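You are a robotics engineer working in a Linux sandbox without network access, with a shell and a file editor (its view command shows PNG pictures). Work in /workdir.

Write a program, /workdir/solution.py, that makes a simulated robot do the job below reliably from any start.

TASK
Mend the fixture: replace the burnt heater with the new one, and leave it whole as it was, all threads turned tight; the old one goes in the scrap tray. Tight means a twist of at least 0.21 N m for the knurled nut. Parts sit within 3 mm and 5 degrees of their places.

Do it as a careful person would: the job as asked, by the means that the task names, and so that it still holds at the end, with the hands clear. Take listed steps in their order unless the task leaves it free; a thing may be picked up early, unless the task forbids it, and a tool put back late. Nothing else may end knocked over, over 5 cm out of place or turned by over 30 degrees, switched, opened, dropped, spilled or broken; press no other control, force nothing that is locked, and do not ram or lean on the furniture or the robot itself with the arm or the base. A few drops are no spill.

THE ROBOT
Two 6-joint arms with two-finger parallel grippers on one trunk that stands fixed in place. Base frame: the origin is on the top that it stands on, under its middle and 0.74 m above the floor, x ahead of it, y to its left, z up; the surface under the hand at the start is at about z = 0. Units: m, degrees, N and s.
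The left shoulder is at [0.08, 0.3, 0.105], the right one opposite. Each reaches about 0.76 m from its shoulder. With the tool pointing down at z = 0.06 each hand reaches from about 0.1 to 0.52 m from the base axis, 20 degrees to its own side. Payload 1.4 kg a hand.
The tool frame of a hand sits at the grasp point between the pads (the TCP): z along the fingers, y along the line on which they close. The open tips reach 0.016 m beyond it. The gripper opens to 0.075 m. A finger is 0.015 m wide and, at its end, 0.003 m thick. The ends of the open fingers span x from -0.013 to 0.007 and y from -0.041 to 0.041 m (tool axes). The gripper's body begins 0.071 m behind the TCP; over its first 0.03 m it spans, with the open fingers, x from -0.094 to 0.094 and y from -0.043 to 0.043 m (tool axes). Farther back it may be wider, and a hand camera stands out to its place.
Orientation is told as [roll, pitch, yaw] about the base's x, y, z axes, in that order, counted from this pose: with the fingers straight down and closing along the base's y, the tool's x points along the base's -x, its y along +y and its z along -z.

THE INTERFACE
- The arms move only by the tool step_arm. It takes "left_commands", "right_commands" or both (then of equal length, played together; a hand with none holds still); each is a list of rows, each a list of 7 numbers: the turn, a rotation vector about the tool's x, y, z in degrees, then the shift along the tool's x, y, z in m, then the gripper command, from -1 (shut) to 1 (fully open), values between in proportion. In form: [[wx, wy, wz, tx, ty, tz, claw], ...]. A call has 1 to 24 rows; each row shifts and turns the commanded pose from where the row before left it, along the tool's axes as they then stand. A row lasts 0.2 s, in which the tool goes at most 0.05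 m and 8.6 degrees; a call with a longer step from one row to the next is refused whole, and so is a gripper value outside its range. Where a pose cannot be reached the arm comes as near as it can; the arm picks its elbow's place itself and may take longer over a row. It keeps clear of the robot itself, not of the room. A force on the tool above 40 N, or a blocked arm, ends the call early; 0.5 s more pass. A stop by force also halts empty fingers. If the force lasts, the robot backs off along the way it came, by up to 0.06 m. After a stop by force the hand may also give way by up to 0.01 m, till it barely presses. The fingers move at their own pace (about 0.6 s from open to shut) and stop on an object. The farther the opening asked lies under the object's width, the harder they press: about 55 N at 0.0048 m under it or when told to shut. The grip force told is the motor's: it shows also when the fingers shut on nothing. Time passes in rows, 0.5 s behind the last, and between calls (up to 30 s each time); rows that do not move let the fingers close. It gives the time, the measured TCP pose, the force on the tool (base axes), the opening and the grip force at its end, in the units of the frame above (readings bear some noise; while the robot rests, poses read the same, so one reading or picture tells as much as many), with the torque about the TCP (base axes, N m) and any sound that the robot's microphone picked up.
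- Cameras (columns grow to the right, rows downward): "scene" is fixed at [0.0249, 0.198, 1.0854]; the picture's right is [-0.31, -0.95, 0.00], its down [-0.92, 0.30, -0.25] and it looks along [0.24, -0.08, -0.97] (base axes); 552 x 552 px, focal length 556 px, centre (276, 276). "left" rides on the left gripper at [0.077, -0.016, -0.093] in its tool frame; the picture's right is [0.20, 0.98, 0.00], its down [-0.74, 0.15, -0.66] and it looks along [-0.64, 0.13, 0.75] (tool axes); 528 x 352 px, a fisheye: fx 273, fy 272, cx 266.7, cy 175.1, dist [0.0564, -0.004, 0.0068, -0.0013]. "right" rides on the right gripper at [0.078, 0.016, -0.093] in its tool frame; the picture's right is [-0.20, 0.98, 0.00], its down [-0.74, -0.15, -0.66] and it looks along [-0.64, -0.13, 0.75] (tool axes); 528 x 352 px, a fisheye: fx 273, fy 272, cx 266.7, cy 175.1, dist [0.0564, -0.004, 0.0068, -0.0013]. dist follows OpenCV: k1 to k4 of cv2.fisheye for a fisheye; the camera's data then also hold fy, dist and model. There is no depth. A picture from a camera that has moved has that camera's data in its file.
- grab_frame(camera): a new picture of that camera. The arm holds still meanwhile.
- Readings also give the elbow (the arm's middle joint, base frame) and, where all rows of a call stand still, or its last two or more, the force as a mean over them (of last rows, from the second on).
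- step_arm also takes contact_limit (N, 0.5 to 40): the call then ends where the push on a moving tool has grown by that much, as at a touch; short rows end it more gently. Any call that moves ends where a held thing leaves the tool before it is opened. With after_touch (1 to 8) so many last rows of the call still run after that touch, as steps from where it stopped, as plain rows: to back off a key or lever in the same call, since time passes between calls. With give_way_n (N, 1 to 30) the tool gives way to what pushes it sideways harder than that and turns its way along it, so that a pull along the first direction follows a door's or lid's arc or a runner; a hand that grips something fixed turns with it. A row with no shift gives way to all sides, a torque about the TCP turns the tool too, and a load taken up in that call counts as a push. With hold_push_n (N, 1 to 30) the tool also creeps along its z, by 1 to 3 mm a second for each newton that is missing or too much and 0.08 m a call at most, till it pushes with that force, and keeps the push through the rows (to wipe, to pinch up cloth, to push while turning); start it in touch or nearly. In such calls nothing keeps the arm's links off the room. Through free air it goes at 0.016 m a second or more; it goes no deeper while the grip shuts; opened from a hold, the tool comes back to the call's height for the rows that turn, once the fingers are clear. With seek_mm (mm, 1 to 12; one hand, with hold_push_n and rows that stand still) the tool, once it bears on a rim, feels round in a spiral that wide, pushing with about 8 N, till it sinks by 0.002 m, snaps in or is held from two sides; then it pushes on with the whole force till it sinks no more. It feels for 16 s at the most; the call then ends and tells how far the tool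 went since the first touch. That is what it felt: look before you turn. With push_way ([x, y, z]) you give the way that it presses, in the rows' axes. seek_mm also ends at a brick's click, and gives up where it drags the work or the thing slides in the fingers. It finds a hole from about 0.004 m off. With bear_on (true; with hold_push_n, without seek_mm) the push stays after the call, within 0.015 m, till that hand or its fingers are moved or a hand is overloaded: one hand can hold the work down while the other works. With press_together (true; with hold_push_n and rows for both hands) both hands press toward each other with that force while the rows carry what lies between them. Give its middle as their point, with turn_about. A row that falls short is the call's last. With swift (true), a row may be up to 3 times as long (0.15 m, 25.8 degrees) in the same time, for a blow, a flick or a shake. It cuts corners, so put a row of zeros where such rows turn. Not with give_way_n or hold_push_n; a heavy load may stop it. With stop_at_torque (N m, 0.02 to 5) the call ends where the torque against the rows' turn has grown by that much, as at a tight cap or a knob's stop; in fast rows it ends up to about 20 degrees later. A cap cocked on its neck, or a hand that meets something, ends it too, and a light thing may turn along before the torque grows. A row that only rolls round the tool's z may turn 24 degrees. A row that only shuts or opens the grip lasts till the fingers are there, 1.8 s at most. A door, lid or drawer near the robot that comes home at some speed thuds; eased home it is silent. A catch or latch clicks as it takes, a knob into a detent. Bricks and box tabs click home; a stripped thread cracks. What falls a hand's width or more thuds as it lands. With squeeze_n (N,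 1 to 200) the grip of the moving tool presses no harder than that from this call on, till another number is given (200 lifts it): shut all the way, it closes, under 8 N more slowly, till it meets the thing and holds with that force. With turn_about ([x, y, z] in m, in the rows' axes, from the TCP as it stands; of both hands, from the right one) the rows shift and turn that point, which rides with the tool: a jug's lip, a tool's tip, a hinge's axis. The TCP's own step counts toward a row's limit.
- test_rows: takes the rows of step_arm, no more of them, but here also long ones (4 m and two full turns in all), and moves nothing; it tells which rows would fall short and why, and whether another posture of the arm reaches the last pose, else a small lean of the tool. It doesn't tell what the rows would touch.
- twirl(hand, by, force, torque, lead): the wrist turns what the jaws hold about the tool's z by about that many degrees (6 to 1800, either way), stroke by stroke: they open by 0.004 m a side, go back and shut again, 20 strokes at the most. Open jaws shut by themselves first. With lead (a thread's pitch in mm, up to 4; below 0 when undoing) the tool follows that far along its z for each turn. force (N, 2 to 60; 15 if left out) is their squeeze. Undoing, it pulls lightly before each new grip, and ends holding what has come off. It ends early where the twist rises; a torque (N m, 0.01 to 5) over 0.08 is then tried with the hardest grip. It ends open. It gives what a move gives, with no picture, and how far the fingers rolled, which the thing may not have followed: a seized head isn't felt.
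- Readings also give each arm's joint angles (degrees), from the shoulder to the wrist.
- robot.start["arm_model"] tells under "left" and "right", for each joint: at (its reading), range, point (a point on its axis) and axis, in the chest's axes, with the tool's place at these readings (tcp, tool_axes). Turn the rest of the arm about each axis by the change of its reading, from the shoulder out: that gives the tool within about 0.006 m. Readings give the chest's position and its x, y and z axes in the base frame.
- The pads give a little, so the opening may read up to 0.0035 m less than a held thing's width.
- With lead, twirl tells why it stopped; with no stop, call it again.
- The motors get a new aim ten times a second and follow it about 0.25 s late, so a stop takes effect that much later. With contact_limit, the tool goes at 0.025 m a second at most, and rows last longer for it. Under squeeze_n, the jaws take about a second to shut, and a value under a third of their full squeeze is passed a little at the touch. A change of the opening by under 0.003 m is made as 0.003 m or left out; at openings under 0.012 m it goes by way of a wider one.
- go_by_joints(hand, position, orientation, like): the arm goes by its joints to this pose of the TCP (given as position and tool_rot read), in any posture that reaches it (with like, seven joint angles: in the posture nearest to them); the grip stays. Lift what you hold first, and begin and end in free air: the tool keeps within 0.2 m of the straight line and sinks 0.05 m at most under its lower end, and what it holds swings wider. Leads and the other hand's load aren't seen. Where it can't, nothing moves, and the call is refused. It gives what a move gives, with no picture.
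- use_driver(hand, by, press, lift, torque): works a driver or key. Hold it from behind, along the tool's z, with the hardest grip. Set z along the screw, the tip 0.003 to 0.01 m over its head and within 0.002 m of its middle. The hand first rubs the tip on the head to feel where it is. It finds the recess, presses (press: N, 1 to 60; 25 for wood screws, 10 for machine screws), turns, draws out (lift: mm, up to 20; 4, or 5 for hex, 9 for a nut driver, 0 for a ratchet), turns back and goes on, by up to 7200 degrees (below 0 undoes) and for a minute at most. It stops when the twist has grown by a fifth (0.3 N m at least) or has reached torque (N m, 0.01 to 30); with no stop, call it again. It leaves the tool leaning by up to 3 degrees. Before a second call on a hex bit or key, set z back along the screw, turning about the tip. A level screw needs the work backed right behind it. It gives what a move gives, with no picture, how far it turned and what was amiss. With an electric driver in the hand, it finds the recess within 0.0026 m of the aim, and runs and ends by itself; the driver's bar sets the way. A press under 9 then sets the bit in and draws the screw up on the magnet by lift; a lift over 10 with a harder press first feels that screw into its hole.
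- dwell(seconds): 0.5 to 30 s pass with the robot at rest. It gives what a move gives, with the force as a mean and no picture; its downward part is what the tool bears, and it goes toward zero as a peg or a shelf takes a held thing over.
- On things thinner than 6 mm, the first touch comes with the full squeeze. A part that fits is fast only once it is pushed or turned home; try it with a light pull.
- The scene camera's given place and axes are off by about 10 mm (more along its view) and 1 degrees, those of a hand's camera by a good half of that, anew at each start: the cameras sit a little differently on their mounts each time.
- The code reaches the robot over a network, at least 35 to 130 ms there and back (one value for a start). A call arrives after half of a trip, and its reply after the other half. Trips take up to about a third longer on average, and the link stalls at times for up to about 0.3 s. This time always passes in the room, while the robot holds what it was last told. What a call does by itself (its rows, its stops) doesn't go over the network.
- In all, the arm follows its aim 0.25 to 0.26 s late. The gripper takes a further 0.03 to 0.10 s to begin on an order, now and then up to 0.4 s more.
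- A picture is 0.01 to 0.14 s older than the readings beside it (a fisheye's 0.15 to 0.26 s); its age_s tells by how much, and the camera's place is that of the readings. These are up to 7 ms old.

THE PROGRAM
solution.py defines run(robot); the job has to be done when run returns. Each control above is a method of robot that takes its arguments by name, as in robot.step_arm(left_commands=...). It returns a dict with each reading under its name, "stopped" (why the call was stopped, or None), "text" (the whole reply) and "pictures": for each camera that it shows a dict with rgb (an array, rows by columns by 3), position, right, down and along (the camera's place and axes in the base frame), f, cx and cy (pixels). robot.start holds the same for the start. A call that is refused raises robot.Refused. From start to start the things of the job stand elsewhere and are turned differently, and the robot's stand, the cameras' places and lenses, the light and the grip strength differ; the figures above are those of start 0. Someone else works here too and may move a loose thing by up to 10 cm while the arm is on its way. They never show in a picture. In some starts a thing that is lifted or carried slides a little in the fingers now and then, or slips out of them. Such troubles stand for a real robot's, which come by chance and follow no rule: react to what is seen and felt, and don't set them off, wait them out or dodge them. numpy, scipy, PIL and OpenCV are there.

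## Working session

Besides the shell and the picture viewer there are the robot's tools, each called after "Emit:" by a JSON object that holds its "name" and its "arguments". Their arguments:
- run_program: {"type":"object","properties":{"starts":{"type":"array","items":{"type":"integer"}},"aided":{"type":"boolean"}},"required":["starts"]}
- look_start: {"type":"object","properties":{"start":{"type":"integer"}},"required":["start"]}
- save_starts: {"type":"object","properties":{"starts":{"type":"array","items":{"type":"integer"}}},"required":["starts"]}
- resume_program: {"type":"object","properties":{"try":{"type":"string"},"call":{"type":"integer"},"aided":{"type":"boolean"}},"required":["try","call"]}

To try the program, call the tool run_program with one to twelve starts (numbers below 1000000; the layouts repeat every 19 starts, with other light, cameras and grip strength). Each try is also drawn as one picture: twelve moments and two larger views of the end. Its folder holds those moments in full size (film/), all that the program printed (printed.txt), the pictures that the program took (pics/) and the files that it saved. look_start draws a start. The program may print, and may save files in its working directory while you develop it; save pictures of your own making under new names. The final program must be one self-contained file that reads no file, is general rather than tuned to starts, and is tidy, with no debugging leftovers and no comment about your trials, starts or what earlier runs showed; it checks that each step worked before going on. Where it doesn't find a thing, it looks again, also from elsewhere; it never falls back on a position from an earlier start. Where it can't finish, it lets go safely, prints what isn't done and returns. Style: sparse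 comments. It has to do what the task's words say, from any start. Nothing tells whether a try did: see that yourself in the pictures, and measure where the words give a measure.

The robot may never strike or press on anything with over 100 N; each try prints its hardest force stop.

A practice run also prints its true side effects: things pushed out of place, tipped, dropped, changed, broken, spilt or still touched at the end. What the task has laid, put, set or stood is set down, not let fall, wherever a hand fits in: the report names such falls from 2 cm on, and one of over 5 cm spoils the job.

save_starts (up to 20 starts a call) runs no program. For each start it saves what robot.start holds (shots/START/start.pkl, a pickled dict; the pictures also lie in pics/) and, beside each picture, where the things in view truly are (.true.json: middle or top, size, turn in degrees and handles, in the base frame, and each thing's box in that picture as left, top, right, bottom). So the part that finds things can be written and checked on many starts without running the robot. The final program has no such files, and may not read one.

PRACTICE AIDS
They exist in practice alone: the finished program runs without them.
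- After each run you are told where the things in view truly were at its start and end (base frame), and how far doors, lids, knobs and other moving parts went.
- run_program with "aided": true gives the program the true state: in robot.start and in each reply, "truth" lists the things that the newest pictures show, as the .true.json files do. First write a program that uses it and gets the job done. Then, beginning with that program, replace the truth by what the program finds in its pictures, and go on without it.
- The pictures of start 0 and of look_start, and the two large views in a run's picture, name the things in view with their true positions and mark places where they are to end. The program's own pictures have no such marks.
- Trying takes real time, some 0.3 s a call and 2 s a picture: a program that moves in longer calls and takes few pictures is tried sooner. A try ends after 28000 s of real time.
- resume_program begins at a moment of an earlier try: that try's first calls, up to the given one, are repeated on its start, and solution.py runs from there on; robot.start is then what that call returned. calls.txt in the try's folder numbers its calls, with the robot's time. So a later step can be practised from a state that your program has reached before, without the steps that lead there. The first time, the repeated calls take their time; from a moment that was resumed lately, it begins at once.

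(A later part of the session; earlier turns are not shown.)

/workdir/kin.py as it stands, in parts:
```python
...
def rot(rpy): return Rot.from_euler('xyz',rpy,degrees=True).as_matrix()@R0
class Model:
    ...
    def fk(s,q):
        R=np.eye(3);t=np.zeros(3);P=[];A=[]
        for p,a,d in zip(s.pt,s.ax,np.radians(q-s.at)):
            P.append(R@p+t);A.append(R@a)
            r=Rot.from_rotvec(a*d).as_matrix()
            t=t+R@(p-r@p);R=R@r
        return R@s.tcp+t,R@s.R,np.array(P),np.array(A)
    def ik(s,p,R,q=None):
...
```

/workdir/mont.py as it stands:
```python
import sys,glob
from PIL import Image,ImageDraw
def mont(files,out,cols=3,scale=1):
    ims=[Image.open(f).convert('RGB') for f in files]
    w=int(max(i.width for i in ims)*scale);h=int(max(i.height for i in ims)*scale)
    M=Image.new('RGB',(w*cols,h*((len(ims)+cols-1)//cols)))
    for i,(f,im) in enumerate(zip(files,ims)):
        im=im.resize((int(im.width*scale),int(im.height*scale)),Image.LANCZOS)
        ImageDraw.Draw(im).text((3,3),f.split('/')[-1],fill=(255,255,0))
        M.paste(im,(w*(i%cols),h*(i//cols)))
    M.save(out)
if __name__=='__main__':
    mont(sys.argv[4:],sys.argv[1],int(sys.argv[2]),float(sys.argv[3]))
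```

Emit:
{"name": "run_program", "arguments": {"starts": [0]}}

```text
start 0: the program ran to its end; ended at 66 s after 64 calls; force stops 0; side effects: none; picture: runs/003_start0/film.png
truly, at the start (base frame, m): new heater middle [0.244, -0.161, 0.014], turned -27.0 degrees; sample heat sink middle [0.35, 0.15, 0.059], turned -90.0 degrees; load bar middle [0.35, 0.15, 0.079], turned -90.0 degrees; knurled nut middle [0.35, 0.23, 0.097], turned -90.0 degrees; knurled nut middle [0.35, 0.07, 0.097], turned -90.0 degrees; mend scrap top [0.214, -0.025, 0.004], turned 80.0 degrees; fixture leaflet middle [0.57, 0.286, 0.133], turned -94.0 degrees; wipe carton middle [0.615, -0.29, 0.055], turned -94.0 degrees; scrap tray middle [0.214, -0.025, 0.014], turned 80.0 degrees; solder spool middle [0.64, 0.64, 0.02], turned -70.0 degrees
truly, at the end (base frame, m): new heater middle [0.244, -0.161, 0.014], turned -27.0 degrees; sample heat sink middle [0.35, 0.15, 0.059], turned -90.0 degrees; load bar middle [0.35, 0.15, 0.079], turned -90.0 degrees; knurled nut middle [0.35, 0.23, 0.097], turned -90.0 degrees; knurled nut middle [0.35, 0.07, 0.097], turned -90.0 degrees; mend scrap top [0.214, -0.025, 0.004], turned 80.0 degrees; wipe carton middle [0.615, -0.29, 0.055], turned -94.0 degrees; fixture leaflet middle [0.57, 0.286, 0.133], turned -94.0 degrees; scrap tray middle [0.214, -0.025, 0.014], turned 80.0 degrees
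.4, 0.0, 103.3, 73.7, 89.8, -9.9] False
CMD [0.3   0.35  0.122] (0, 0, 0) 1 0 err mm [-1.3 -1.5 -3.9] [-0.3, 0.2, 0.0] None 46.5 [-4.4, -0.8, -3.7] [-9.9, 3.4, 0.0, 102.7, 74.1, 89.8, -9.9] False
CMD [0.3   0.35  0.124] (0, 0, 0) 1 0 err mm [-2.3 -1.8 -5.2] [-0.3, 0.5, 0.0] None 47.3 [-3.6, -1.7, -4.3] [-9.9, 3.4, 0.0, 102.6, 74.5, 89.8, -9.9] False
CMD [0.3   0.35  0.126] (0, 0, 0) 1 0 err mm [-1.4 -1.3 -4.6] [-0.3, 0.3, 0.0] None 48.2 [-3.7, -0.7, -3.6] [-9.9, 3.4, 0.0, 102.0, 74.9, 89.8, -9.9] False
CMD [0.3  0.35 0.05] (0, 0, 0) 3 0 err mm [-3.4 -1.4  6.8] [-0.4, 0.9, 0.1] None 49.4 [0.2, -0.8, 2.0] [-10.0, 5.9, 0.0, 114.3, 60.8, 89.8, -9.9] False
CMD [0.3  0.35 0.12] (0, 0, 0) 3 0 err mm [ 5.6 -0.1 -8.8] [-0.2, -0.3, 0.0] None 50.6 [0.1, -0.9, -2.4] [-9.9, 4.5, 0.0, 103.1, 72.2, 89.8, -9.9] False
CMD [0.3  0.35 0.05] (0, 0, 0) 12 0 err mm [-0.3 -1.2  7.2] [-0.1, -0.4, 0.0] None 53.7 [0.4, -0.7, 3.2] [-9.9, 5.2, 0.0, 114.7, 59.7, 89.8, -9.9] False
CMD [0.3  0.35 0.12] (0, 0, 0) 12 0 err mm [-0.4 -1.  -8.9] [-0.4, 1.1, 0.1] None 56.8 [-0.4, 0.0, -4.1] [-9.9, 4.6, 0.0, 103.2, 73.4, 89.8, -9.9] False
CMD [0.3  0.45 0.12] (0, 0, 0) 4 0 err mm [-1.8 -2.6 -2.3] [0.4, -0.2, 1.2] None 58.2 [-5.7, -2.6, -3.3] [-27.6, 9.8, 0.0, 95.6, 74.2, 90.3, -26.4] False
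CMD [0.3  0.35 0.12] (0, 0, 0) 4 0 err mm [ 2.8  2.2 -1.8] [-0.3, 0.6, -1.7] None 59.6 [6.0, 1.0, 3.0] [-10.2, 4.7, 0.0, 101.3, 74.6, 89.8, -11.9] False
CMD [0.2  0.35 0.12] (0, 0, 0) 4 0 err mm [7.7 1.1 1.8] [0.2, -0.9, 0.5] None 61.1 [3.0, -1.4, 2.8] [-15.1, -17.1, 0.0, 119.6, 76.5, 89.9, -14.6] False
CMD [0.3  0.35 0.12] (0, 0, 0) 4 0 err mm [-8.7  1.2 -1.7] [-0.3, 0.7, -0.5] None 62.5 [-4.8, -0.5, -2.4] [-10.6, 2.4, 0.0, 103.9, 74.5, 89.8, -11.1] False
t: 66.2
left_position: [0.2929, 0.3508, 0.1186]
left_tool_rot: [-0.3, 0.5, -0.3]
left_wrist_force: [-6.5, 0.4, -3.3]
left_mean force: [-6.39, 0.05, -3.25]
left_torque: [-0.01, 0.01, -0.06]
left_finger_gap: 0.075
left_grasp_force: 0.1
left_joint angles: [-10.5, 2.5, 0.0, 103.5, 74.5, 89.8, -10.8]
left_elbow: [0.0909, 0.306, 0.3688]
right_position: [0.398, -0.2936, 0.1246]
right_tool_rot: [0.6, 0.7, -0.2]
right_wrist_force: [-0.6, 0.5, 0.8]
right_mean force: [0.01, -0.01, -0.02]
right_torque: [0.05, 0.02, -0.04]
right_finger_gap: 0.075
right_grasp_force: 0.0
right_joint angles: [0.6, 25.4, 0.0, 73.6, 81.6, 89.4, 0.8]
right_elbow: [0.1931, -0.2981, 0.3428]
chest position: [-0.0001, -0.0, 0.1052]
chest axes: [[1.0, 0.0, 0.0], [0.0, 1.0, 0.0], [0.0, 0.0, 1.0]]
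```

```bash
cd /workdir; cat runs/003_start0/printed.txt | cut -c5-
```

```text
[0.3  0.35 0.12] (0, 0, 0) 4 0 err mm [ 0.9 -4.7  2. ] [-0.5, 1.1, 1.0] None 1.4 [4.0, 0.7, 3.5] [-9.4, 4.6, 0.0, 100.7, 75.9, 89.7, -8.4] False
[0.3  0.35 0.12] (0, 0, 0) 1 0 err mm [ 1.8 -3.2  0.9] [-0.4, 0.7, 0.1] None 2.2 [6.0, 0.6, 2.6] [-9.5, 4.5, 0.0, 100.9, 75.3, 89.7, -9.4] False
[0.3  0.35 0.12] (0, 0, 0) 1 5 err mm [ 1.7 -3.1  0.8] [-0.4, 0.7, 0.1] None 4.1 [5.2, -0.2, 1.9] [-9.5, 4.5, 0.0, 101.0, 75.3, 89.7, -9.4] False
[0.3   0.351 0.12 ] (0, 0, 0) 1 0 err mm [ 1.8 -3.7  0.9] [-0.4, 0.7, 0.0] None 4.9 [5.2, -0.5, 2.3] [-9.6, 4.5, 0.0, 101.0, 75.3, 89.7, -9.6] False
[0.3   0.352 0.12 ] (0, 0, 0) 1 0 err mm [ 1.3 -3.   1. ] [-0.4, 0.7, 0.1] None 5.8 [5.9, 0.2, 3.8] [-9.9, 4.5, 0.0, 101.0, 75.3, 89.7, -9.8] False
[0.3   0.353 0.12 ] (0, 0, 0) 1 0 err mm [ 1.6 -2.8  0.4] [-0.4, 0.6, 0.1] None 6.6 [5.1, -0.6, 2.4] [-10.1, 4.5, 0.0, 101.1, 75.1, 89.8, -10.1] False
[0.3   0.354 0.12 ] (0, 0, 0) 1 0 err mm [ 1.7 -3.   0.2] [-0.4, 0.6, 0.0] None 7.4 [4.6, 0.1, 1.7] [-10.3, 4.5, 0.0, 101.1, 75.1, 89.8, -10.2] False
[0.3   0.355 0.12 ] (0, 0, 0) 1 0 err mm [ 1.2 -2.9  0. ] [-0.3, 0.6, 0.0] None 8.3 [5.1, 0.4, 2.5] [-10.5, 4.5, 0.0, 101.3, 74.9, 89.8, -10.4] False
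[0.3   0.356 0.12 ] (0, 0, 0) 1 0 err mm [ 1.  -2.9 -0.1] [-0.3, 0.6, 0.0] None 9.1 [5.3, -0.7, 1.7] [-10.7, 4.5, 0.0, 101.3, 74.9, 89.8, -10.7] False
[0.3   0.357 0.12 ] (0, 0, 0) 1 0 err mm [ 0.5 -2.2 -0.2] [-0.3, 0.6, 0.0] None 10.0 [3.6, 0.1, 1.3] [-11.0, 4.5, 0.0, 101.3, 74.9, 89.8, -11.0] False
[0.3   0.358 0.12 ] (0, 0, 0) 1 0 err mm [ 0.5 -2.9 -0.2] [-0.3, 0.6, 0.0] None 10.9 [4.1, -0.6, 1.8] [-11.0, 4.5, 0.0, 101.3, 74.9, 89.8, -11.1] False
[0.3   0.357 0.12 ] (0, 0, 0) 1 0 err mm [ 0.4 -1.8 -0.2] [-0.3, 0.6, 0.0] None 11.7 [4.3, -0.6, 1.0] [-11.1, 4.5, 0.0, 101.3, 74.9, 89.8, -11.1] False
[0.3   0.356 0.12 ] (0, 0, 0) 1 0 err mm [ 0.4 -1.1 -0.2] [-0.3, 0.6, 0.0] None 12.6 [4.3, 0.0, 1.6] [-11.0, 4.4, 0.0, 101.3, 74.9, 89.8, -11.0] False
[0.3   0.355 0.12 ] (0, 0, 0) 1 0 err mm [ 0.4 -0.2 -0.3] [-0.3, 0.6, -0.1] None 13.4 [3.9, 1.4, 2.5] [-11.0, 4.4, 0.0, 101.3, 74.9, 89.8, -11.0] False
[0.3   0.354 0.12 ] (0, 0, 0) 1 0 err mm [ 0.7 -0.1 -0.4] [-0.4, 0.6, -0.2] None 14.2 [5.6, 1.2, 3.1] [-10.8, 4.4, 0.0, 101.3, 74.9, 89.8, -11.0] False
[0.3   0.353 0.12 ] (0, 0, 0) 1 0 err mm [ 0.9  0.5 -0.3] [-0.4, 0.6, -0.3] None 15.1 [4.1, 1.8, 2.4] [-10.7, 4.4, 0.0, 101.3, 74.9, 89.8, -11.0] False
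[0.3   0.352 0.12 ] (0, 0, 0) 1 0 err mm [ 0.8  1.4 -0.3] [-0.4, 0.6, -0.3] None 15.9 [3.3, 2.0, 1.1] [-10.7, 4.4, 0.0, 101.3, 74.9, 89.8, -11.0] False
[0.3   0.351 0.12 ] (0, 0, 0) 1 0 err mm [ 1.   0.8 -0.3] [-0.4, 0.7, -0.3] None 16.8 [2.3, 1.9, 1.4] [-10.4, 4.4, 0.0, 101.3, 74.9, 89.8, -10.7] False
[0.3  0.35 0.12] (0, 0, 0) 1 0 err mm [ 1.   1.5 -0.3] [-0.4, 0.7, -0.2] None 17.6 [4.4, 2.3, 2.1] [-10.4, 4.4, 0.0, 101.4, 74.9, 89.8, -10.6] False
[0.3   0.349 0.12 ] (0, 0, 0) 1 0 err mm [ 1.2  1.6 -0.7] [-0.4, 0.6, -0.2] None 18.5 [5.8, 1.4, 2.3] [-10.1, 4.4, 0.0, 101.4, 74.9, 89.7, -10.4] False
[0.3   0.348 0.12 ] (0, 0, 0) 1 0 err mm [ 0.7  1.8 -0.9] [-0.4, 0.8, -0.2] None 19.3 [6.2, 3.0, 3.2] [-10.0, 4.4, 0.0, 101.5, 74.9, 89.7, -10.2] False
[0.3   0.347 0.12 ] (0, 0, 0) 1 0 err mm [ 0.7  1.8 -1. ] [-0.4, 0.8, -0.2] None 20.2 [5.6, 1.8, 1.5] [-9.8, 4.4, 0.0, 101.5, 74.9, 89.7, -10.1] False
[0.3   0.346 0.12 ] (0, 0, 0) 1 0 err mm [ 0.8  1.2 -0.8] [-0.4, 0.8, -0.3] None 21.0 [5.9, 1.9, 2.4] [-9.5, 4.4, 0.0, 101.5, 74.9, 89.7, -9.8] False
[0.3  0.35 0.12] (0, 0, 0) 1 0 err mm [ 0.5 -1.7 -1.1] [-0.4, 0.8, 0.0] None 21.9 [5.3, 0.6, 1.4] [-9.7, 4.4, 0.0, 101.5, 74.9, 89.8, -9.8] False
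[0.302 0.35  0.12 ] (0, 0, 0) 1 0 err mm [-1.5 -1.7 -1.1] [-0.4, 0.8, 0.0] None 22.7 [4.1, -0.1, 1.0] [-9.8, 4.4, 0.0, 101.6, 74.9, 89.8, -9.8] False
[0.304 0.35  0.12 ] (0, 0, 0) 1 0 err mm [-3.4 -1.7 -1.2] [-0.4, 0.8, 0.0] None 23.6 [-1.0, -0.4, -0.7] [-9.8, 4.4, 0.0, 101.6, 74.9, 89.8, -9.8] False
[0.306 0.35  0.12 ] (0, 0, 0) 1 0 err mm [-5.3 -1.6 -1.3] [-0.4, 0.8, 0.0] None 24.4 [-4.1, -0.9, -2.7] [-9.8, 4.4, 0.0, 101.5, 74.9, 89.8, -9.8] False
[0.308 0.35  0.12 ] (0, 0, 0) 1 0 err mm [-7.  -2.  -1.2] [-0.4, 0.8, -0.1] None 25.3 [-6.9, -0.7, -4.1] [-9.7, 4.5, 0.0, 101.5, 74.9, 89.8, -9.8] False
[0.31 0.35 0.12] (0, 0, 0) 1 0 err mm [-6.8 -1.6 -0.8] [-0.4, 0.7, -0.1] None 26.1 [-6.6, -0.9, -4.0] [-9.7, 4.8, 0.0, 101.0, 74.9, 89.8, -9.8] False
[0.312 0.35  0.12 ] (0, 0, 0) 1 0 err mm [-5.5 -1.2 -0.4] [-0.3, 0.5, -0.1] None 27.0 [-5.8, -0.8, -4.4] [-9.7, 5.4, 0.0, 100.2, 74.9, 89.8, -9.8] False
[0.31 0.35 0.12] (0, 0, 0) 1 0 err mm [-3.3 -1.1 -0.4] [-0.3, 0.4, -0.1] None 27.8 [-3.6, -0.6, -1.7] [-9.7, 5.4, 0.0, 100.2, 74.9, 89.8, -9.8] False
[0.308 0.35  0.12 ] (0, 0, 0) 1 0 err mm [-1.4 -1.  -0.3] [-0.3, 0.4, -0.1] None 28.7 [0.1, 0.3, 0.8] [-9.7, 5.4, 0.0, 100.2, 74.9, 89.8, -9.8] False
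[0.306 0.35  0.12 ] (0, 0, 0) 1 0 err mm [ 0.6 -0.9 -0.2] [-0.3, 0.4, -0.1] None 29.5 [3.6, 0.0, 1.3] [-9.7, 5.3, 0.0, 100.2, 74.9, 89.8, -9.8] False
[0.304 0.35  0.12 ] (0, 0, 0) 1 0 err mm [ 2.4 -0.6  0.1] [-0.3, 0.4, 0.0] None 30.4 [6.4, 0.0, 2.0] [-9.8, 5.3, 0.0, 100.3, 74.9, 89.8, -9.8] False
[0.302 0.35  0.12 ] (0, 0, 0) 1 0 err mm [ 2.  -1.  -1.1] [-0.4, 0.8, 0.0] None 31.2 [6.8, 0.7, 2.7] [-9.8, 5.1, 0.0, 100.8, 74.9, 89.8, -9.8] False
[0.3  0.35 0.12] (0, 0, 0) 1 0 err mm [ 2.5 -1.3 -0.9] [-0.4, 0.7, 0.0] None 32.1 [6.1, 0.3, 2.4] [-9.8, 4.8, 0.0, 101.1, 74.9, 89.8, -9.8] False
[0.298 0.35  0.12 ] (0, 0, 0) 1 0 err mm [ 2.4 -1.5 -0.5] [-0.4, 0.7, 0.0] None 32.9 [6.6, -0.2, 2.6] [-9.8, 4.3, 0.0, 101.6, 74.9, 89.8, -9.8] False
[0.296 0.35  0.12 ] (0, 0, 0) 1 0 err mm [ 2.6 -1.6 -0.2] [-0.3, 0.6, 0.0] None 33.8 [6.4, -0.5, 3.1] [-9.8, 3.8, 0.0, 101.9, 74.9, 89.8, -9.8] False
[0.294 0.35  0.12 ] (0, 0, 0) 1 0 err mm [ 2.1 -1.9 -0.8] [-0.4, 0.8, 0.0] None 34.7 [6.9, 0.2, 3.1] [-9.9, 3.4, 0.0, 102.6, 74.9, 89.8, -9.9] False
[0.3  0.35 0.12] (0, 0, 0) 1 0 err mm [-3.9 -1.9 -0.7] [-0.4, 0.8, 0.0] None 35.5 [-2.1, -1.3, -2.2] [-9.9, 3.4, 0.0, 102.6, 74.9, 89.8, -9.9] False
[0.3   0.35  0.118] (0, 0, 0) 1 0 err mm [-3.4 -2.   1.1] [-0.4, 0.7, 0.0] None 36.4 [0.0, -0.7, 0.2] [-9.8, 3.4, 0.0, 102.6, 74.8, 89.8, -9.9] False
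[0.3   0.35  0.116] (0, 0, 0) 1 0 err mm [-2.1 -1.7  2.7] [-0.3, 0.3, 0.0] None 37.2 [0.3, -0.1, 2.0] [-9.9, 3.4, 0.0, 102.6, 74.4, 89.8, -9.9] False
[0.3   0.35  0.114] (0, 0, 0) 1 0 err mm [-0.5 -1.4  4.5] [-0.2, -0.1, 0.0] None 38.0 [0.2, -0.6, 2.4] [-9.8, 3.4, 0.0, 102.6, 74.0, 89.8, -9.9] False
[0.3   0.35  0.112] (0, 0, 0) 1 0 err mm [ 1.7 -1.   5.6] [-0.1, -0.5, 0.0] None 38.9 [1.6, -0.7, 3.2] [-9.9, 3.4, 0.0, 102.7, 73.4, 89.8, -9.9] False
[0.3  0.35 0.11] (0, 0, 0) 1 0 err mm [ 0.5 -1.2  5.1] [-0.2, -0.4, 0.0] None 39.7 [1.9, 0.5, 3.2] [-9.9, 3.4, 0.0, 103.3, 72.9, 89.8, -9.9] False
[0.3   0.35  0.108] (0, 0, 0) 1 0 err mm [ 1.6 -1.1  6.3] [-0.1, -0.6, 0.0] None 40.6 [2.3, -0.2, 3.8] [-9.9, 3.4, 0.0, 103.4, 72.6, 89.8, -9.9] False
[0.3  0.35 0.11] (0, 0, 0) 1 0 err mm [ 0.8 -1.4  3.5] [-0.2, -0.4, 0.0] None 41.4 [1.2, -0.2, 2.2] [-9.9, 3.4, 0.0, 103.7, 72.5, 89.8, -9.9] False
[0.3   0.35  0.112] (0, 0, 0) 1 0 err mm [ 0.6 -1.5  1.6] [-0.2, -0.3, 0.0] None 42.3 [-0.6, -0.4, -0.2] [-9.9, 3.4, 0.0, 103.7, 72.6, 89.8, -9.9] False
[0.3   0.35  0.114] (0, 0, 0) 1 0 err mm [ 0.4 -1.6 -0.4] [-0.2, -0.3, 0.0] None 43.1 [-1.1, -0.5, -0.1] [-9.8, 3.4, 0.0, 103.7, 72.7, 89.8, -9.9] False
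[0.3   0.35  0.116] (0, 0, 0) 1 0 err mm [ 0.  -1.4 -2.4] [-0.2, -0.2, 0.0] None 44.0 [-3.3, -1.2, -1.6] [-9.8, 3.4, 0.0, 103.7, 72.8, 89.8, -9.9] False
[0.3   0.35  0.118] (0, 0, 0) 1 0 err mm [-1.7 -1.3 -4.1] [-0.3, 0.2, 0.0] None 44.8 [-4.6, -1.8, -3.0] [-9.9, 3.4, 0.0, 103.6, 73.2, 89.8, -9.9] False
[0.3  0.35 0.12] (0, 0, 0) 1 0 err mm [-2.1 -1.7 -4.3] [-0.3, 0.3, 0.0] None 45.6 [-4.3, -1.2, -3.5] [-9.9, 3.4, 0.0, 103.3, 73.7, 89.8, -9.9] False
[0.3   0.35  0.122] (0, 0, 0) 1 0 err mm [-1.3 -1.5 -3.9] [-0.3, 0.2, 0.0] None 46.5 [-4.4, -0.8, -3.7] [-9.9, 3.4, 0.0, 102.7, 74.1, 89.8, -9.9] False
[0.3   0.35  0.124] (0, 0, 0) 1 0 err mm [-2.3 -1.8 -5.2] [-0.3, 0.5, 0.0] None 47.3 [-3.6, -1.7, -4.3] [-9.9, 3.4, 0.0, 102.6, 74.5, 89.8, -9.9] False
[0.3   0.35  0.126] (0, 0, 0) 1 0 err mm [-1.4 -1.3 -4.6] [-0.3, 0.3, 0.0] None 48.2 [-3.7, -0.7, -3.6] [-9.9, 3.4, 0.0, 102.0, 74.9, 89.8, -9.9] False
[0.3  0.35 0.05] (0, 0, 0) 3 0 err mm [-3.4 -1.4  6.8] [-0.4, 0.9, 0.1] None 49.4 [0.2, -0.8, 2.0] [-10.0, 5.9, 0.0, 114.3, 60.8, 89.8, -9.9] False
[0.3  0.35 0.12] (0, 0, 0) 3 0 err mm [ 5.6 -0.1 -8.8] [-0.2, -0.3, 0.0] None 50.6 [0.1, -0.9, -2.4] [-9.9, 4.5, 0.0, 103.1, 72.2, 89.8, -9.9] False
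[0.3  0.35 0.05] (0, 0, 0) 12 0 err mm [-0.3 -1.2  7.2] [-0.1, -0.4, 0.0] None 53.7 [0.4, -0.7, 3.2] [-9.9, 5.2, 0.0, 114.7, 59.7, 89.8, -9.9] False
[0.3  0.35 0.12] (0, 0, 0) 12 0 err mm [-0.4 -1.  -8.9] [-0.4, 1.1, 0.1] None 56.8 [-0.4, 0.0, -4.1] [-9.9, 4.6, 0.0, 103.2, 73.4, 89.8, -9.9] False
[0.3  0.45 0.12] (0, 0, 0) 4 0 err mm [-1.8 -2.6 -2.3] [0.4, -0.2, 1.2] None 58.2 [-5.7, -2.6, -3.3] [-27.6, 9.8, 0.0, 95.6, 74.2, 90.3, -26.4] False
[0.3  0.35 0.12] (0, 0, 0) 4 0 err mm [ 2.8  2.2 -1.8] [-0.3, 0.6, -1.7] None 59.6 [6.0, 1.0, 3.0] [-10.2, 4.7, 0.0, 101.3, 74.6, 89.8, -11.9] False
[0.2  0.35 0.12] (0, 0, 0) 4 0 err mm [7.7 1.1 1.8] [0.2, -0.9, 0.5] None 61.1 [3.0, -1.4, 2.8] [-15.1, -17.1, 0.0, 119.6, 76.5, 89.9, -14.6] False
[0.3  0.35 0.12] (0, 0, 0) 4 0 err mm [-8.7  1.2 -1.7] [-0.3, 0.7, -0.5] None 62.5 [-4.8, -0.5, -2.4] [-10.6, 2.4, 0.0, 103.9, 74.5, 89.8, -11.1] False
6.2
_position: [0.2929, 0.3508, 0.1186]
_tool_rot: [-0.3, 0.5, -0.3]
_wrist_force: [-6.5, 0.4, -3.3]
_mean force: [-6.39, 0.05, -3.25]
_torque: [-0.01, 0.01, -0.06]
_finger_gap: 0.075
_grasp_force: 0.1
_joint angles: [-10.5, 2.5, 0.0, 103.5, 74.5, 89.8, -10.8]
_elbow: [0.0909, 0.306, 0.3688]
t_position: [0.398, -0.2936, 0.1246]
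t_tool_rot: [0.6, 0.7, -0.2]
t_wrist_force: [-0.6, 0.5, 0.8]
t_mean force: [0.01, -0.01, -0.02]
t_torque: [0.05, 0.02, -0.04]
t_finger_gap: 0.075
t_grasp_force: 0.0
t_joint angles: [0.6, 25.4, 0.0, 73.6, 81.6, 89.4, 0.8]
t_elbow: [0.1931, -0.2981, 0.3428]
t position: [-0.0001, -0.0, 0.1052]
t axes: [[1.0, 0.0, 0.0], [0.0, 1.0, 0.0], [0.0, 0.0, 1.0]]
```

```bash
cd /workdir
python3 -c "
from PIL import Image
a=Image.open('runs/002_start0/pics/017_left.png').crop((0,0,528,260)).resize((1584,780),Image.LANCZOS)
b=Image.open('runs/002_start0/pics/019_left.png').crop((50,0,402,240)).resize((1408,960),Image.LANCZOS)
M=Image.new('RGB',(1584,1740));M.paste(a,(0,0));M.paste(b,(0,780));M.save('v/a.png')"
```

```text
(no output)
```

View /workdir/v/a.png

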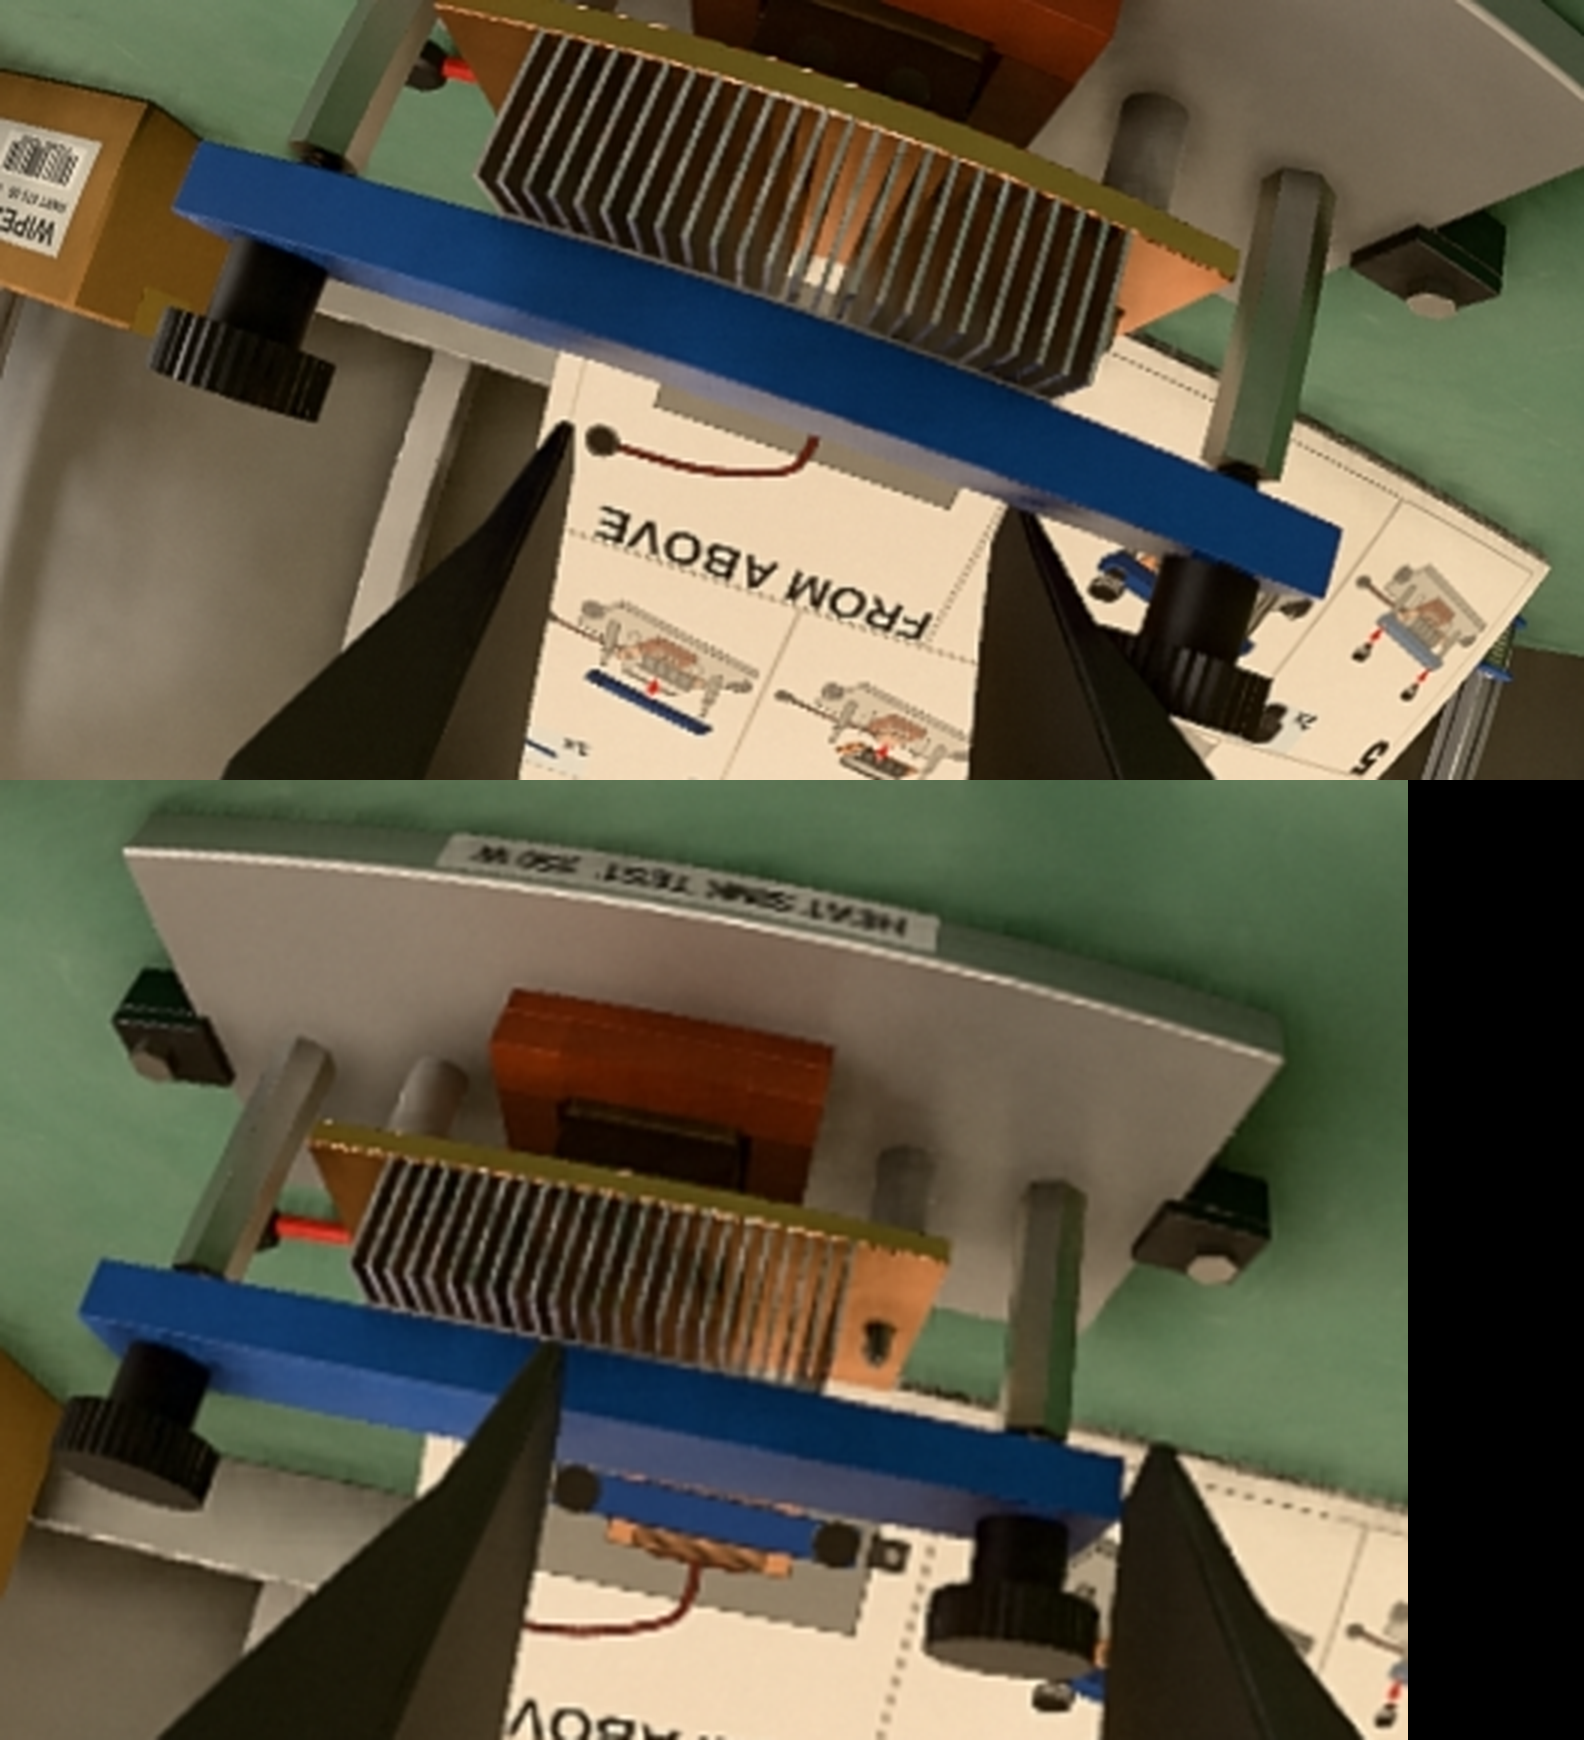

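```bash
cd /workdir; (cat kin.py; cat <<'EOF'
def run(robot):
    s=robot.start
    log=[]
    M={k:Model(s,k) for k in('left','right')}
    st={k:[np.array(s[k+'_position']),rot(s[k+'_tool_rot'])] for k in M}
    def send(qs,n=1,hold=0):
        a={}
        for k in M:
            p,R,_,_=M[k].fk(qs[k]);p0,Rc=st[k]
            rv=Rot.from_matrix(Rc.T@R).as_rotvec();rows=[]
            for i in range(n):
                rows.append([*np.degrees(rv/n),*(Rc.T@(p-p0)/n),1]);Rc=Rc@Rot.from_rotvec(rv/n).as_matrix()
            rows+=[[0]*6+[1]]*hold
            st[k]=[p,R];a[k+'_commands']=[[float(x) for x in r] for r in rows]
        r=robot.step_arm(**a)
        log.append(({k:qs[k].copy() for k in qs},{k:v for k,v in r.items() if k!='pictures'}))
    for P in ([0.22,0.3,0.12],[0.40,0.3,0.12]):
        q0={k:M[k].ik(np.array(P)*[1,1 if k=='left' else -1,1],rot([0,0,0]))[0] for k in M}
        send(q0,8)
        amp=np.array([1.2,1.6,2,3,2,2])
        for a in list(np.linspace(0,1,9)[1:])+list(np.linspace(1,-1,17)[1:])+list(np.linspace(-1,1,5)[1:])+[-1,1,0]:
            send({k:q0[k]+a*amp for k in M})
    pickle.dump(log,open('log.pkl','wb'))
EOF
) > solution.py
```

```text
(no output)
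```

Emit:
{"name": "run_program", "arguments": {"starts": [1,5]}}

```text
start 1: the program crashed; ended at 26 s after 30 calls; force stops 0; side effects: none; picture: runs/004_start1/film.png
truly, at the start (base frame, m): new heater middle [0.2, 0.065, 0.014], turned -98.0 degrees; sample heat sink middle [0.35, 0.15, 0.059], turned -90.0 degrees; load bar middle [0.35, 0.15, 0.079], turned -90.0 degrees; knurled nut middle [0.35, 0.23, 0.097], turned -90.0 degrees; knurled nut middle [0.35, 0.07, 0.097], turned -90.0 degrees; mend scrap top [0.222, -0.133, 0.004], turned -82.0 degrees; fixture leaflet middle [0.595, 0.189, 0.133], turned -88.0 degrees; wipe carton middle [0.615, -0.29, 0.055], turned -94.0 degrees; scrap tray middle [0.222, -0.133, 0.014], turned -82.0 degrees; solder spool middle [0.64, 0.64, 0.02], turned -70.0 degrees
truly, at the end (base frame, m): new heater middle [0.2, 0.065, 0.014], turned -98.0 degrees; sample heat sink middle [0.35, 0.15, 0.059], turned -90.0 degrees; load bar middle [0.35, 0.15, 0.079], turned -90.0 degrees; knurled nut middle [0.35, 0.23, 0.097], turned -90.0 degrees; knurled nut middle [0.35, 0.07, 0.097], turned -90.0 degrees; burnt heater middle [0.35, 0.15, 0.032], turned -90.0 degrees; mend scrap top [0.222, -0.133, 0.004], turned -82.0 degrees; scrap tray middle [0.222, -0.133, 0.014], turned -82.0 degrees; fixture leaflet middle [0.595, 0.189, 0.133], turned -88.0 degrees; wipe carton middle [0.615, -0.29, 0.055], turned -94.0 degrees
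Traceback (most recent call last):
  File "solution.py", line 51, in run
    send({k:q0[k]+a*amp for k in M})
    ~~~~^^^^^^^^^^^^^^^^^^^^^^^^^^^^
  File "solution.py", line 44, in send
    r=robot.step_arm(**a)
Refused: row 1 steps farther than a row can; nothing moved

start 5: the program crashed; ended at 24 s after 30 calls; force stops 0; side effects: none; picture: runs/004_start5/film.png
truly, at the start (base frame, m): new heater middle [0.167, 0.074, 0.014], turned -157.0 degrees; sample heat sink middle [0.35, 0.05, 0.059], turned -90.0 degrees; load bar middle [0.35, 0.05, 0.079], turned -90.0 degrees; knurled nut middle [0.35, 0.13, 0.097], turned -90.0 degrees; knurled nut middle [0.35, -0.03, 0.097], turned -90.0 degrees; mend scrap top [0.375, -0.143, 0.004], turned 33.0 degrees; fixture leaflet middle [0.553, 0.211, 0.133], turned -85.0 degrees; scrap tray middle [0.375, -0.143, 0.014], turned 33.0 degrees; wipe carton middle [0.615, -0.39, 0.055], turned -94.0 degrees
truly, at the end (base frame, m): new heater middle [0.167, 0.074, 0.014], turned -157.0 degrees; sample heat sink middle [0.35, 0.05, 0.059], turned -90.0 degrees; load bar middle [0.35, 0.05, 0.079], turned -90.0 degrees; knurled nut middle [0.35, 0.13, 0.097], turned -90.0 degrees; knurled nut middle [0.35, -0.03, 0.097], turned -90.0 degrees; burnt heater middle [0.35, 0.05, 0.032], turned -90.0 degrees; mend scrap top [0.375, -0.143, 0.004], turned 33.0 degrees; scrap tray middle [0.375, -0.143, 0.014], turned 33.0 degrees; fixture leaflet middle [0.553, 0.211, 0.133], turned -85.0 degrees; wipe carton middle [0.615, -0.39, 0.055], turned -94.0 degrees
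Traceback (most recent call last):
  File "solution.py", line 51, in run
    send({k:q0[k]+a*amp for k in M})
    ~~~~^^^^^^^^^^^^^^^^^^^^^^^^^^^^
  File "solution.py", line 44, in send
    r=robot.step_arm(**a)
Refused: row 1 steps farther than a row can; nothing moved
```

```bash
cd /workdir; ls runs; python3 -c "
from kin import *
import glob
np.set_printoptions(linewidth=200,suppress=True,precision=2,formatter={'float':lambda x:'%5.2f'%x})
for d,n in (('004_start1',1),('005_start5',5)):
    s=pickle.load(open(f'shots/{n}/start.pkl','rb'))
    M={k:Model(s,k) for k in('left','right')}
    log=pickle.load(open(f'runs/{d}/log.pkl','rb'))
    for i,(qs,r) in enumerate(log):
        if n==5 and i%32 not in (8,24,28,29,30): continue
        print(i,*[qs[k]-M[k].ik(np.array(r[k+'_position']),rot(r[k+'_tool_rot']))[0] for k in M])
"
```

```text
002_start0
003_start0
004_start1
004_start5Traceback (most recent call last):
  File "<string>", line 8, in <module>
    log=pickle.load(open(f'runs/{d}/log.pkl','rb'))
                    ~~~~^^^^^^^^^^^^^^^^^^^^^^^^^^
FileNotFoundError: [Errno 2] No such file or directory: 'runs/004_start1/log.pkl'
```

```bash
cd /workdir; sed -i 's/send({k:q0\[k\]+a\*amp for k in M})/send({k:q0[k]+a*amp for k in M},1 if len(log)%32<29 else 2)/' solution.py
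```

```text
(no output)
```

Emit:
{"name": "run_program", "arguments": {"starts": [1,5]}}

```text
start 1: the program ran to its end; ended at 57 s after 64 calls; force stops 0; side effects: none; picture: runs/005_start1/film.png
truly, at the start (base frame, m): new heater middle [0.2, 0.065, 0.014], turned -98.0 degrees; sample heat sink middle [0.35, 0.15, 0.059], turned -90.0 degrees; load bar middle [0.35, 0.15, 0.079], turned -90.0 degrees; knurled nut middle [0.35, 0.23, 0.097], turned -90.0 degrees; knurled nut middle [0.35, 0.07, 0.097], turned -90.0 degrees; mend scrap top [0.222, -0.133, 0.004], turned -82.0 degrees; fixture leaflet middle [0.595, 0.189, 0.133], turned -88.0 degrees; wipe carton middle [0.615, -0.29, 0.055], turned -94.0 degrees; scrap tray middle [0.222, -0.133, 0.014], turned -82.0 degrees; solder spool middle [0.64, 0.64, 0.02], turned -70.0 degrees
truly, at the end (base frame, m): new heater middle [0.2, 0.065, 0.014], turned -98.0 degrees; sample heat sink middle [0.35, 0.15, 0.059], turned -90.0 degrees; load bar middle [0.35, 0.15, 0.079], turned -90.0 degrees; knurled nut middle [0.35, 0.23, 0.097], turned -90.0 degrees; knurled nut middle [0.35, 0.07, 0.097], turned -90.0 degrees; mend scrap top [0.222, -0.133, 0.004], turned -82.0 degrees; fixture leaflet middle [0.595, 0.189, 0.133], turned -88.0 degrees; wipe carton middle [0.615, -0.29, 0.055], turned -94.0 degrees; scrap tray middle [0.222, -0.133, 0.014], turned -82.0 degrees; solder spool middle [0.64, 0.64, 0.02], turned -70.0 degrees

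start 5: the program ran to its end; ended at 54 s after 64 calls; force stops 0; side effects: none; picture: runs/005_start5/film.png
truly, at the start (base frame, m): new heater middle [0.167, 0.074, 0.014], turned -157.0 degrees; sample heat sink middle [0.35, 0.05, 0.059], turned -90.0 degrees; load bar middle [0.35, 0.05, 0.079], turned -90.0 degrees; knurled nut middle [0.35, 0.13, 0.097], turned -90.0 degrees; knurled nut middle [0.35, -0.03, 0.097], turned -90.0 degrees; mend scrap top [0.375, -0.143, 0.004], turned 33.0 degrees; fixture leaflet middle [0.553, 0.211, 0.133], turned -85.0 degrees; scrap tray middle [0.375, -0.143, 0.014], turned 33.0 degrees; wipe carton middle [0.615, -0.39, 0.055], turned -94.0 degrees
truly, at the end (base frame, m): new heater middle [0.167, 0.074, 0.014], turned -157.0 degrees; sample heat sink middle [0.35, 0.05, 0.059], turned -90.0 degrees; load bar middle [0.35, 0.05, 0.079], turned -90.0 degrees; knurled nut middle [0.35, 0.13, 0.097], turned -90.0 degrees; knurled nut middle [0.35, -0.03, 0.097], turned -90.0 degrees; mend scrap top [0.375, -0.143, 0.004], turned 33.0 degrees; fixture leaflet middle [0.553, 0.211, 0.133], turned -85.0 degrees; scrap tray middle [0.375, -0.143, 0.014], turned 33.0 degrees; wipe carton middle [0.615, -0.39, 0.055], turned -94.0 degrees
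```

```bash
cd /workdir; python3 -c "
from kin import *
import glob
np.set_printoptions(linewidth=200,suppress=True,precision=2,formatter={'float':lambda x:'%5.2f'%x})
for d,n in (('005_start1',1),('005_start5',5)):
    s=pickle.load(open(f'shots/{n}/start.pkl','rb'))
    M={k:Model(s,k) for k in('left','right')}
    log=pickle.load(open(f'runs/{d}/log.pkl','rb'))
    for i,(qs,r) in enumerate(log):
        if (n==5 or i>31) and i%32 not in (7,8,23,24,28,29,30): continue
        print(i,*[qs[k]-M[k].ik(np.array(r[k+'_position']),rot(r[k+'_tool_rot']))[0] for k in M])
"
```

```text
0 [-0.33 -0.83  0.66  0.58  0.60 -0.53] [-0.40 -0.75  0.87  0.58  0.59 -0.70]
1 [-0.10 -0.62  0.74  0.82  0.75 -0.30] [-0.06 -0.50  0.79  0.84  0.85 -0.36]
2 [ 0.11 -0.34  0.68  0.81  0.80  0.01] [ 0.05 -0.33  0.85  0.84  0.80 -0.15]
3 [ 0.08 -0.22  0.55  0.85  0.76  0.18] [ 0.02 -0.14  0.90  0.81  0.76  0.02]
4 [ 0.15  0.04  0.56  0.80  0.82  0.46] [ 0.05  0.03  0.86  0.71  0.52  0.35]
5 [ 0.26  0.15  0.84  0.63  0.68  0.66] [ 0.20  0.17  0.94  0.61  0.68  0.50]
6 [ 0.41  0.37  0.90  0.67  0.65  0.61] [ 0.27  0.30  0.86  0.78  0.84  0.67]
7 [ 0.51  0.42  1.00  0.63  0.72  0.71] [ 0.18  0.39  0.94  0.63  0.64  0.38]
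8 [ 0.50  0.55  0.83  0.59  0.71  0.61] [ 0.45  0.51  0.89  0.58  0.81  0.65]
9 [ 0.24  0.34  0.61 -0.01  0.47  0.35] [ 0.21  0.32  0.62  0.19  0.47  0.32]
10 [ 0.12  0.19  0.32 -0.29  0.32  0.12] [ 0.12  0.06  0.40 -0.14  0.31  0.12]
11 [-0.03 -0.08  0.12 -0.65  0.07 -0.13] [ 0.05 -0.07  0.12 -0.46  0.06 -0.15]
12 [ 0.12 -0.24 -0.17 -0.72 -0.10 -0.27] [-0.10 -0.27 -0.15 -0.72 -0.18 -0.50]
13 [-0.25 -0.50 -0.34 -0.71 -0.36 -0.55] [-0.14 -0.50 -0.39 -0.66 -0.35 -0.64]
14 [-0.16 -0.64 -0.63 -0.70 -0.53 -0.66] [-0.32 -0.65 -0.65 -0.78 -0.61 -0.82]
15 [-0.20 -0.56 -0.86 -0.77 -0.70 -0.60] [-0.42 -0.68 -0.84 -0.87 -0.68 -0.92]
16 [-0.41 -0.69 -1.09 -0.82 -0.87 -0.70] [-0.41 -0.80 -0.83 -0.88 -0.76 -0.91]
17 [-0.50 -0.71 -1.13 -0.69 -0.84 -0.60] [-0.45 -0.99 -0.80 -0.94 -0.83 -0.75]
18 [-0.19 -0.71 -1.08 -0.66 -0.80 -0.59] [-0.24 -0.64 -0.86 -0.96 -0.60 -0.44]
19 [-0.33 -0.88 -0.85 -0.54 -0.75 -0.53] [-0.16 -0.75 -0.64 -0.98 -0.55 -0.66]
20 [-0.32 -0.99 -0.88 -0.73 -0.80 -0.62] [-0.26 -0.44 -0.90 -0.86 -0.69 -0.56]
21 [-0.23 -0.82 -1.04 -0.57 -0.52 -0.33] [-0.40 -0.71 -0.78 -0.94 -0.73 -0.60]
22 [-0.20 -0.65 -1.26 -0.65 -0.66 -0.60] [-0.24 -0.82 -0.89 -0.86 -0.66 -0.44]
23 [-0.35 -0.90 -1.09 -0.71 -0.89 -0.55] [-0.36 -0.87 -1.05 -0.67 -0.89 -0.66]
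24 [-0.45 -1.07 -0.89 -0.66 -1.00 -0.55] [-0.33 -0.89 -1.14 -0.60 -0.50 -0.53]
25 [ 0.02 -0.12  0.07  0.53  0.09  0.42] [ 0.16 -0.14 -0.12  0.82  0.39  0.36]
26 [ 0.57  0.73  0.64  0.91  0.83  0.87] [ 0.62  0.46  1.00  0.83  0.74  1.12]
27 [ 0.41  0.44  0.68  1.08  0.90  0.91] [ 0.83  0.53  0.99  0.78  0.90  1.23]
28 [ 0.36  0.74  0.61  0.83  0.69  0.86] [ 0.26  0.39  0.95  0.53  0.59  0.86]
29 [-0.73 -1.04 -0.65 -1.42 -1.47 -1.43] [-0.10 -0.78 -0.95 -1.38 -1.23 -0.90]
30 [ 0.63  0.43  0.75  1.20  1.15  1.34] [ 0.86  0.25  0.80  1.34  1.13  1.56]
31 [-0.23 -1.12 -1.00 -0.79 -0.97 -0.63] [-0.15 -1.00 -0.95 -0.96 -0.96 -0.75]
39 [ 0.40  1.33  0.33  0.99  0.62  0.40] [ 0.48  0.82  0.87  0.57  0.71  0.78]
40 [ 0.49  1.28  0.18  1.01  0.79  0.70] [ 0.59  0.88  1.09  0.40  0.70  0.69]
55 [-0.21 -1.73 -0.75 -0.82 -0.69 -0.41] [-0.39 -1.40 -0.74 -0.85 -0.71 -0.89]
56 [-0.26 -1.62 -0.98 -0.84 -0.71 -0.36] [-0.43 -1.55 -0.51 -1.16 -0.84 -0.93]
60 [ 0.57  1.09  0.74  0.85  0.98  0.87] [ 0.48  0.69  1.34  0.55  0.87  0.99]
61 [-0.45 -1.42 -0.92 -0.87 -1.14 -1.05] [-0.24 -1.24 -0.25 -1.53 -0.93 -0.95]
62 [ 0.33  0.97  1.18  0.84  1.07  0.93] [ 0.36  0.97  1.21  0.90  1.05  1.26]
7 [ 0.23  0.52  0.72  0.71  0.63  0.53] [ 0.45  0.64  0.77  0.64  0.81  0.75]
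8 [ 0.36  0.63  0.73  0.70  0.62  0.47] [ 0.45  0.68  0.80  0.58  0.62  0.45]
23 [-0.39 -1.06 -0.80 -0.93 -0.79 -0.69] [-0.42 -0.92 -0.87 -0.90 -0.79 -0.72]
24 [-0.23 -0.86 -0.95 -1.02 -0.70 -0.53] [-0.23 -0.97 -0.90 -0.96 -0.70 -0.53]
28 [ 0.44  0.63  0.98  0.56  0.89  0.84] [ 0.39  0.43  1.11  0.73  0.78  0.89]
29 [-0.56 -0.61 -0.93 -1.36 -1.44 -1.06] [-0.40 -1.01 -0.52 -1.68 -1.33 -0.90]
30 [ 0.38  0.60  0.90  0.98  0.97  1.08] [ 0.32  0.76  0.83  1.09  1.07  1.02]
39 [ 0.45  0.94  0.53  0.58  0.81  0.75] [ 0.50  0.99  0.60  0.67  0.91  0.71]
40 [ 0.31  0.90  0.83  0.54  0.60  0.61] [ 0.44  1.13  0.25  0.89  0.71  0.54]
55 [-0.37 -1.66 -0.75 -0.98 -1.00 -0.57] [-0.32 -1.60 -0.67 -1.02 -0.71 -0.73]
56 [-0.43 -1.61 -0.58 -1.03 -0.92 -0.73] [-0.44 -1.57 -0.68 -1.08 -0.82 -0.54]
60 [ 0.27  1.08  0.82  0.77  0.88  0.87] [ 0.29  1.13  0.80  0.85  0.78  0.79]
61 [-0.14 -1.69 -0.61 -1.22 -1.03 -0.74] [-0.39 -1.28 -0.87 -1.17 -1.04 -0.99]
62 [ 0.40  1.25  0.58  1.26  1.24  1.40] [ 0.25  1.19  0.78  1.11  1.06  0.95]
```

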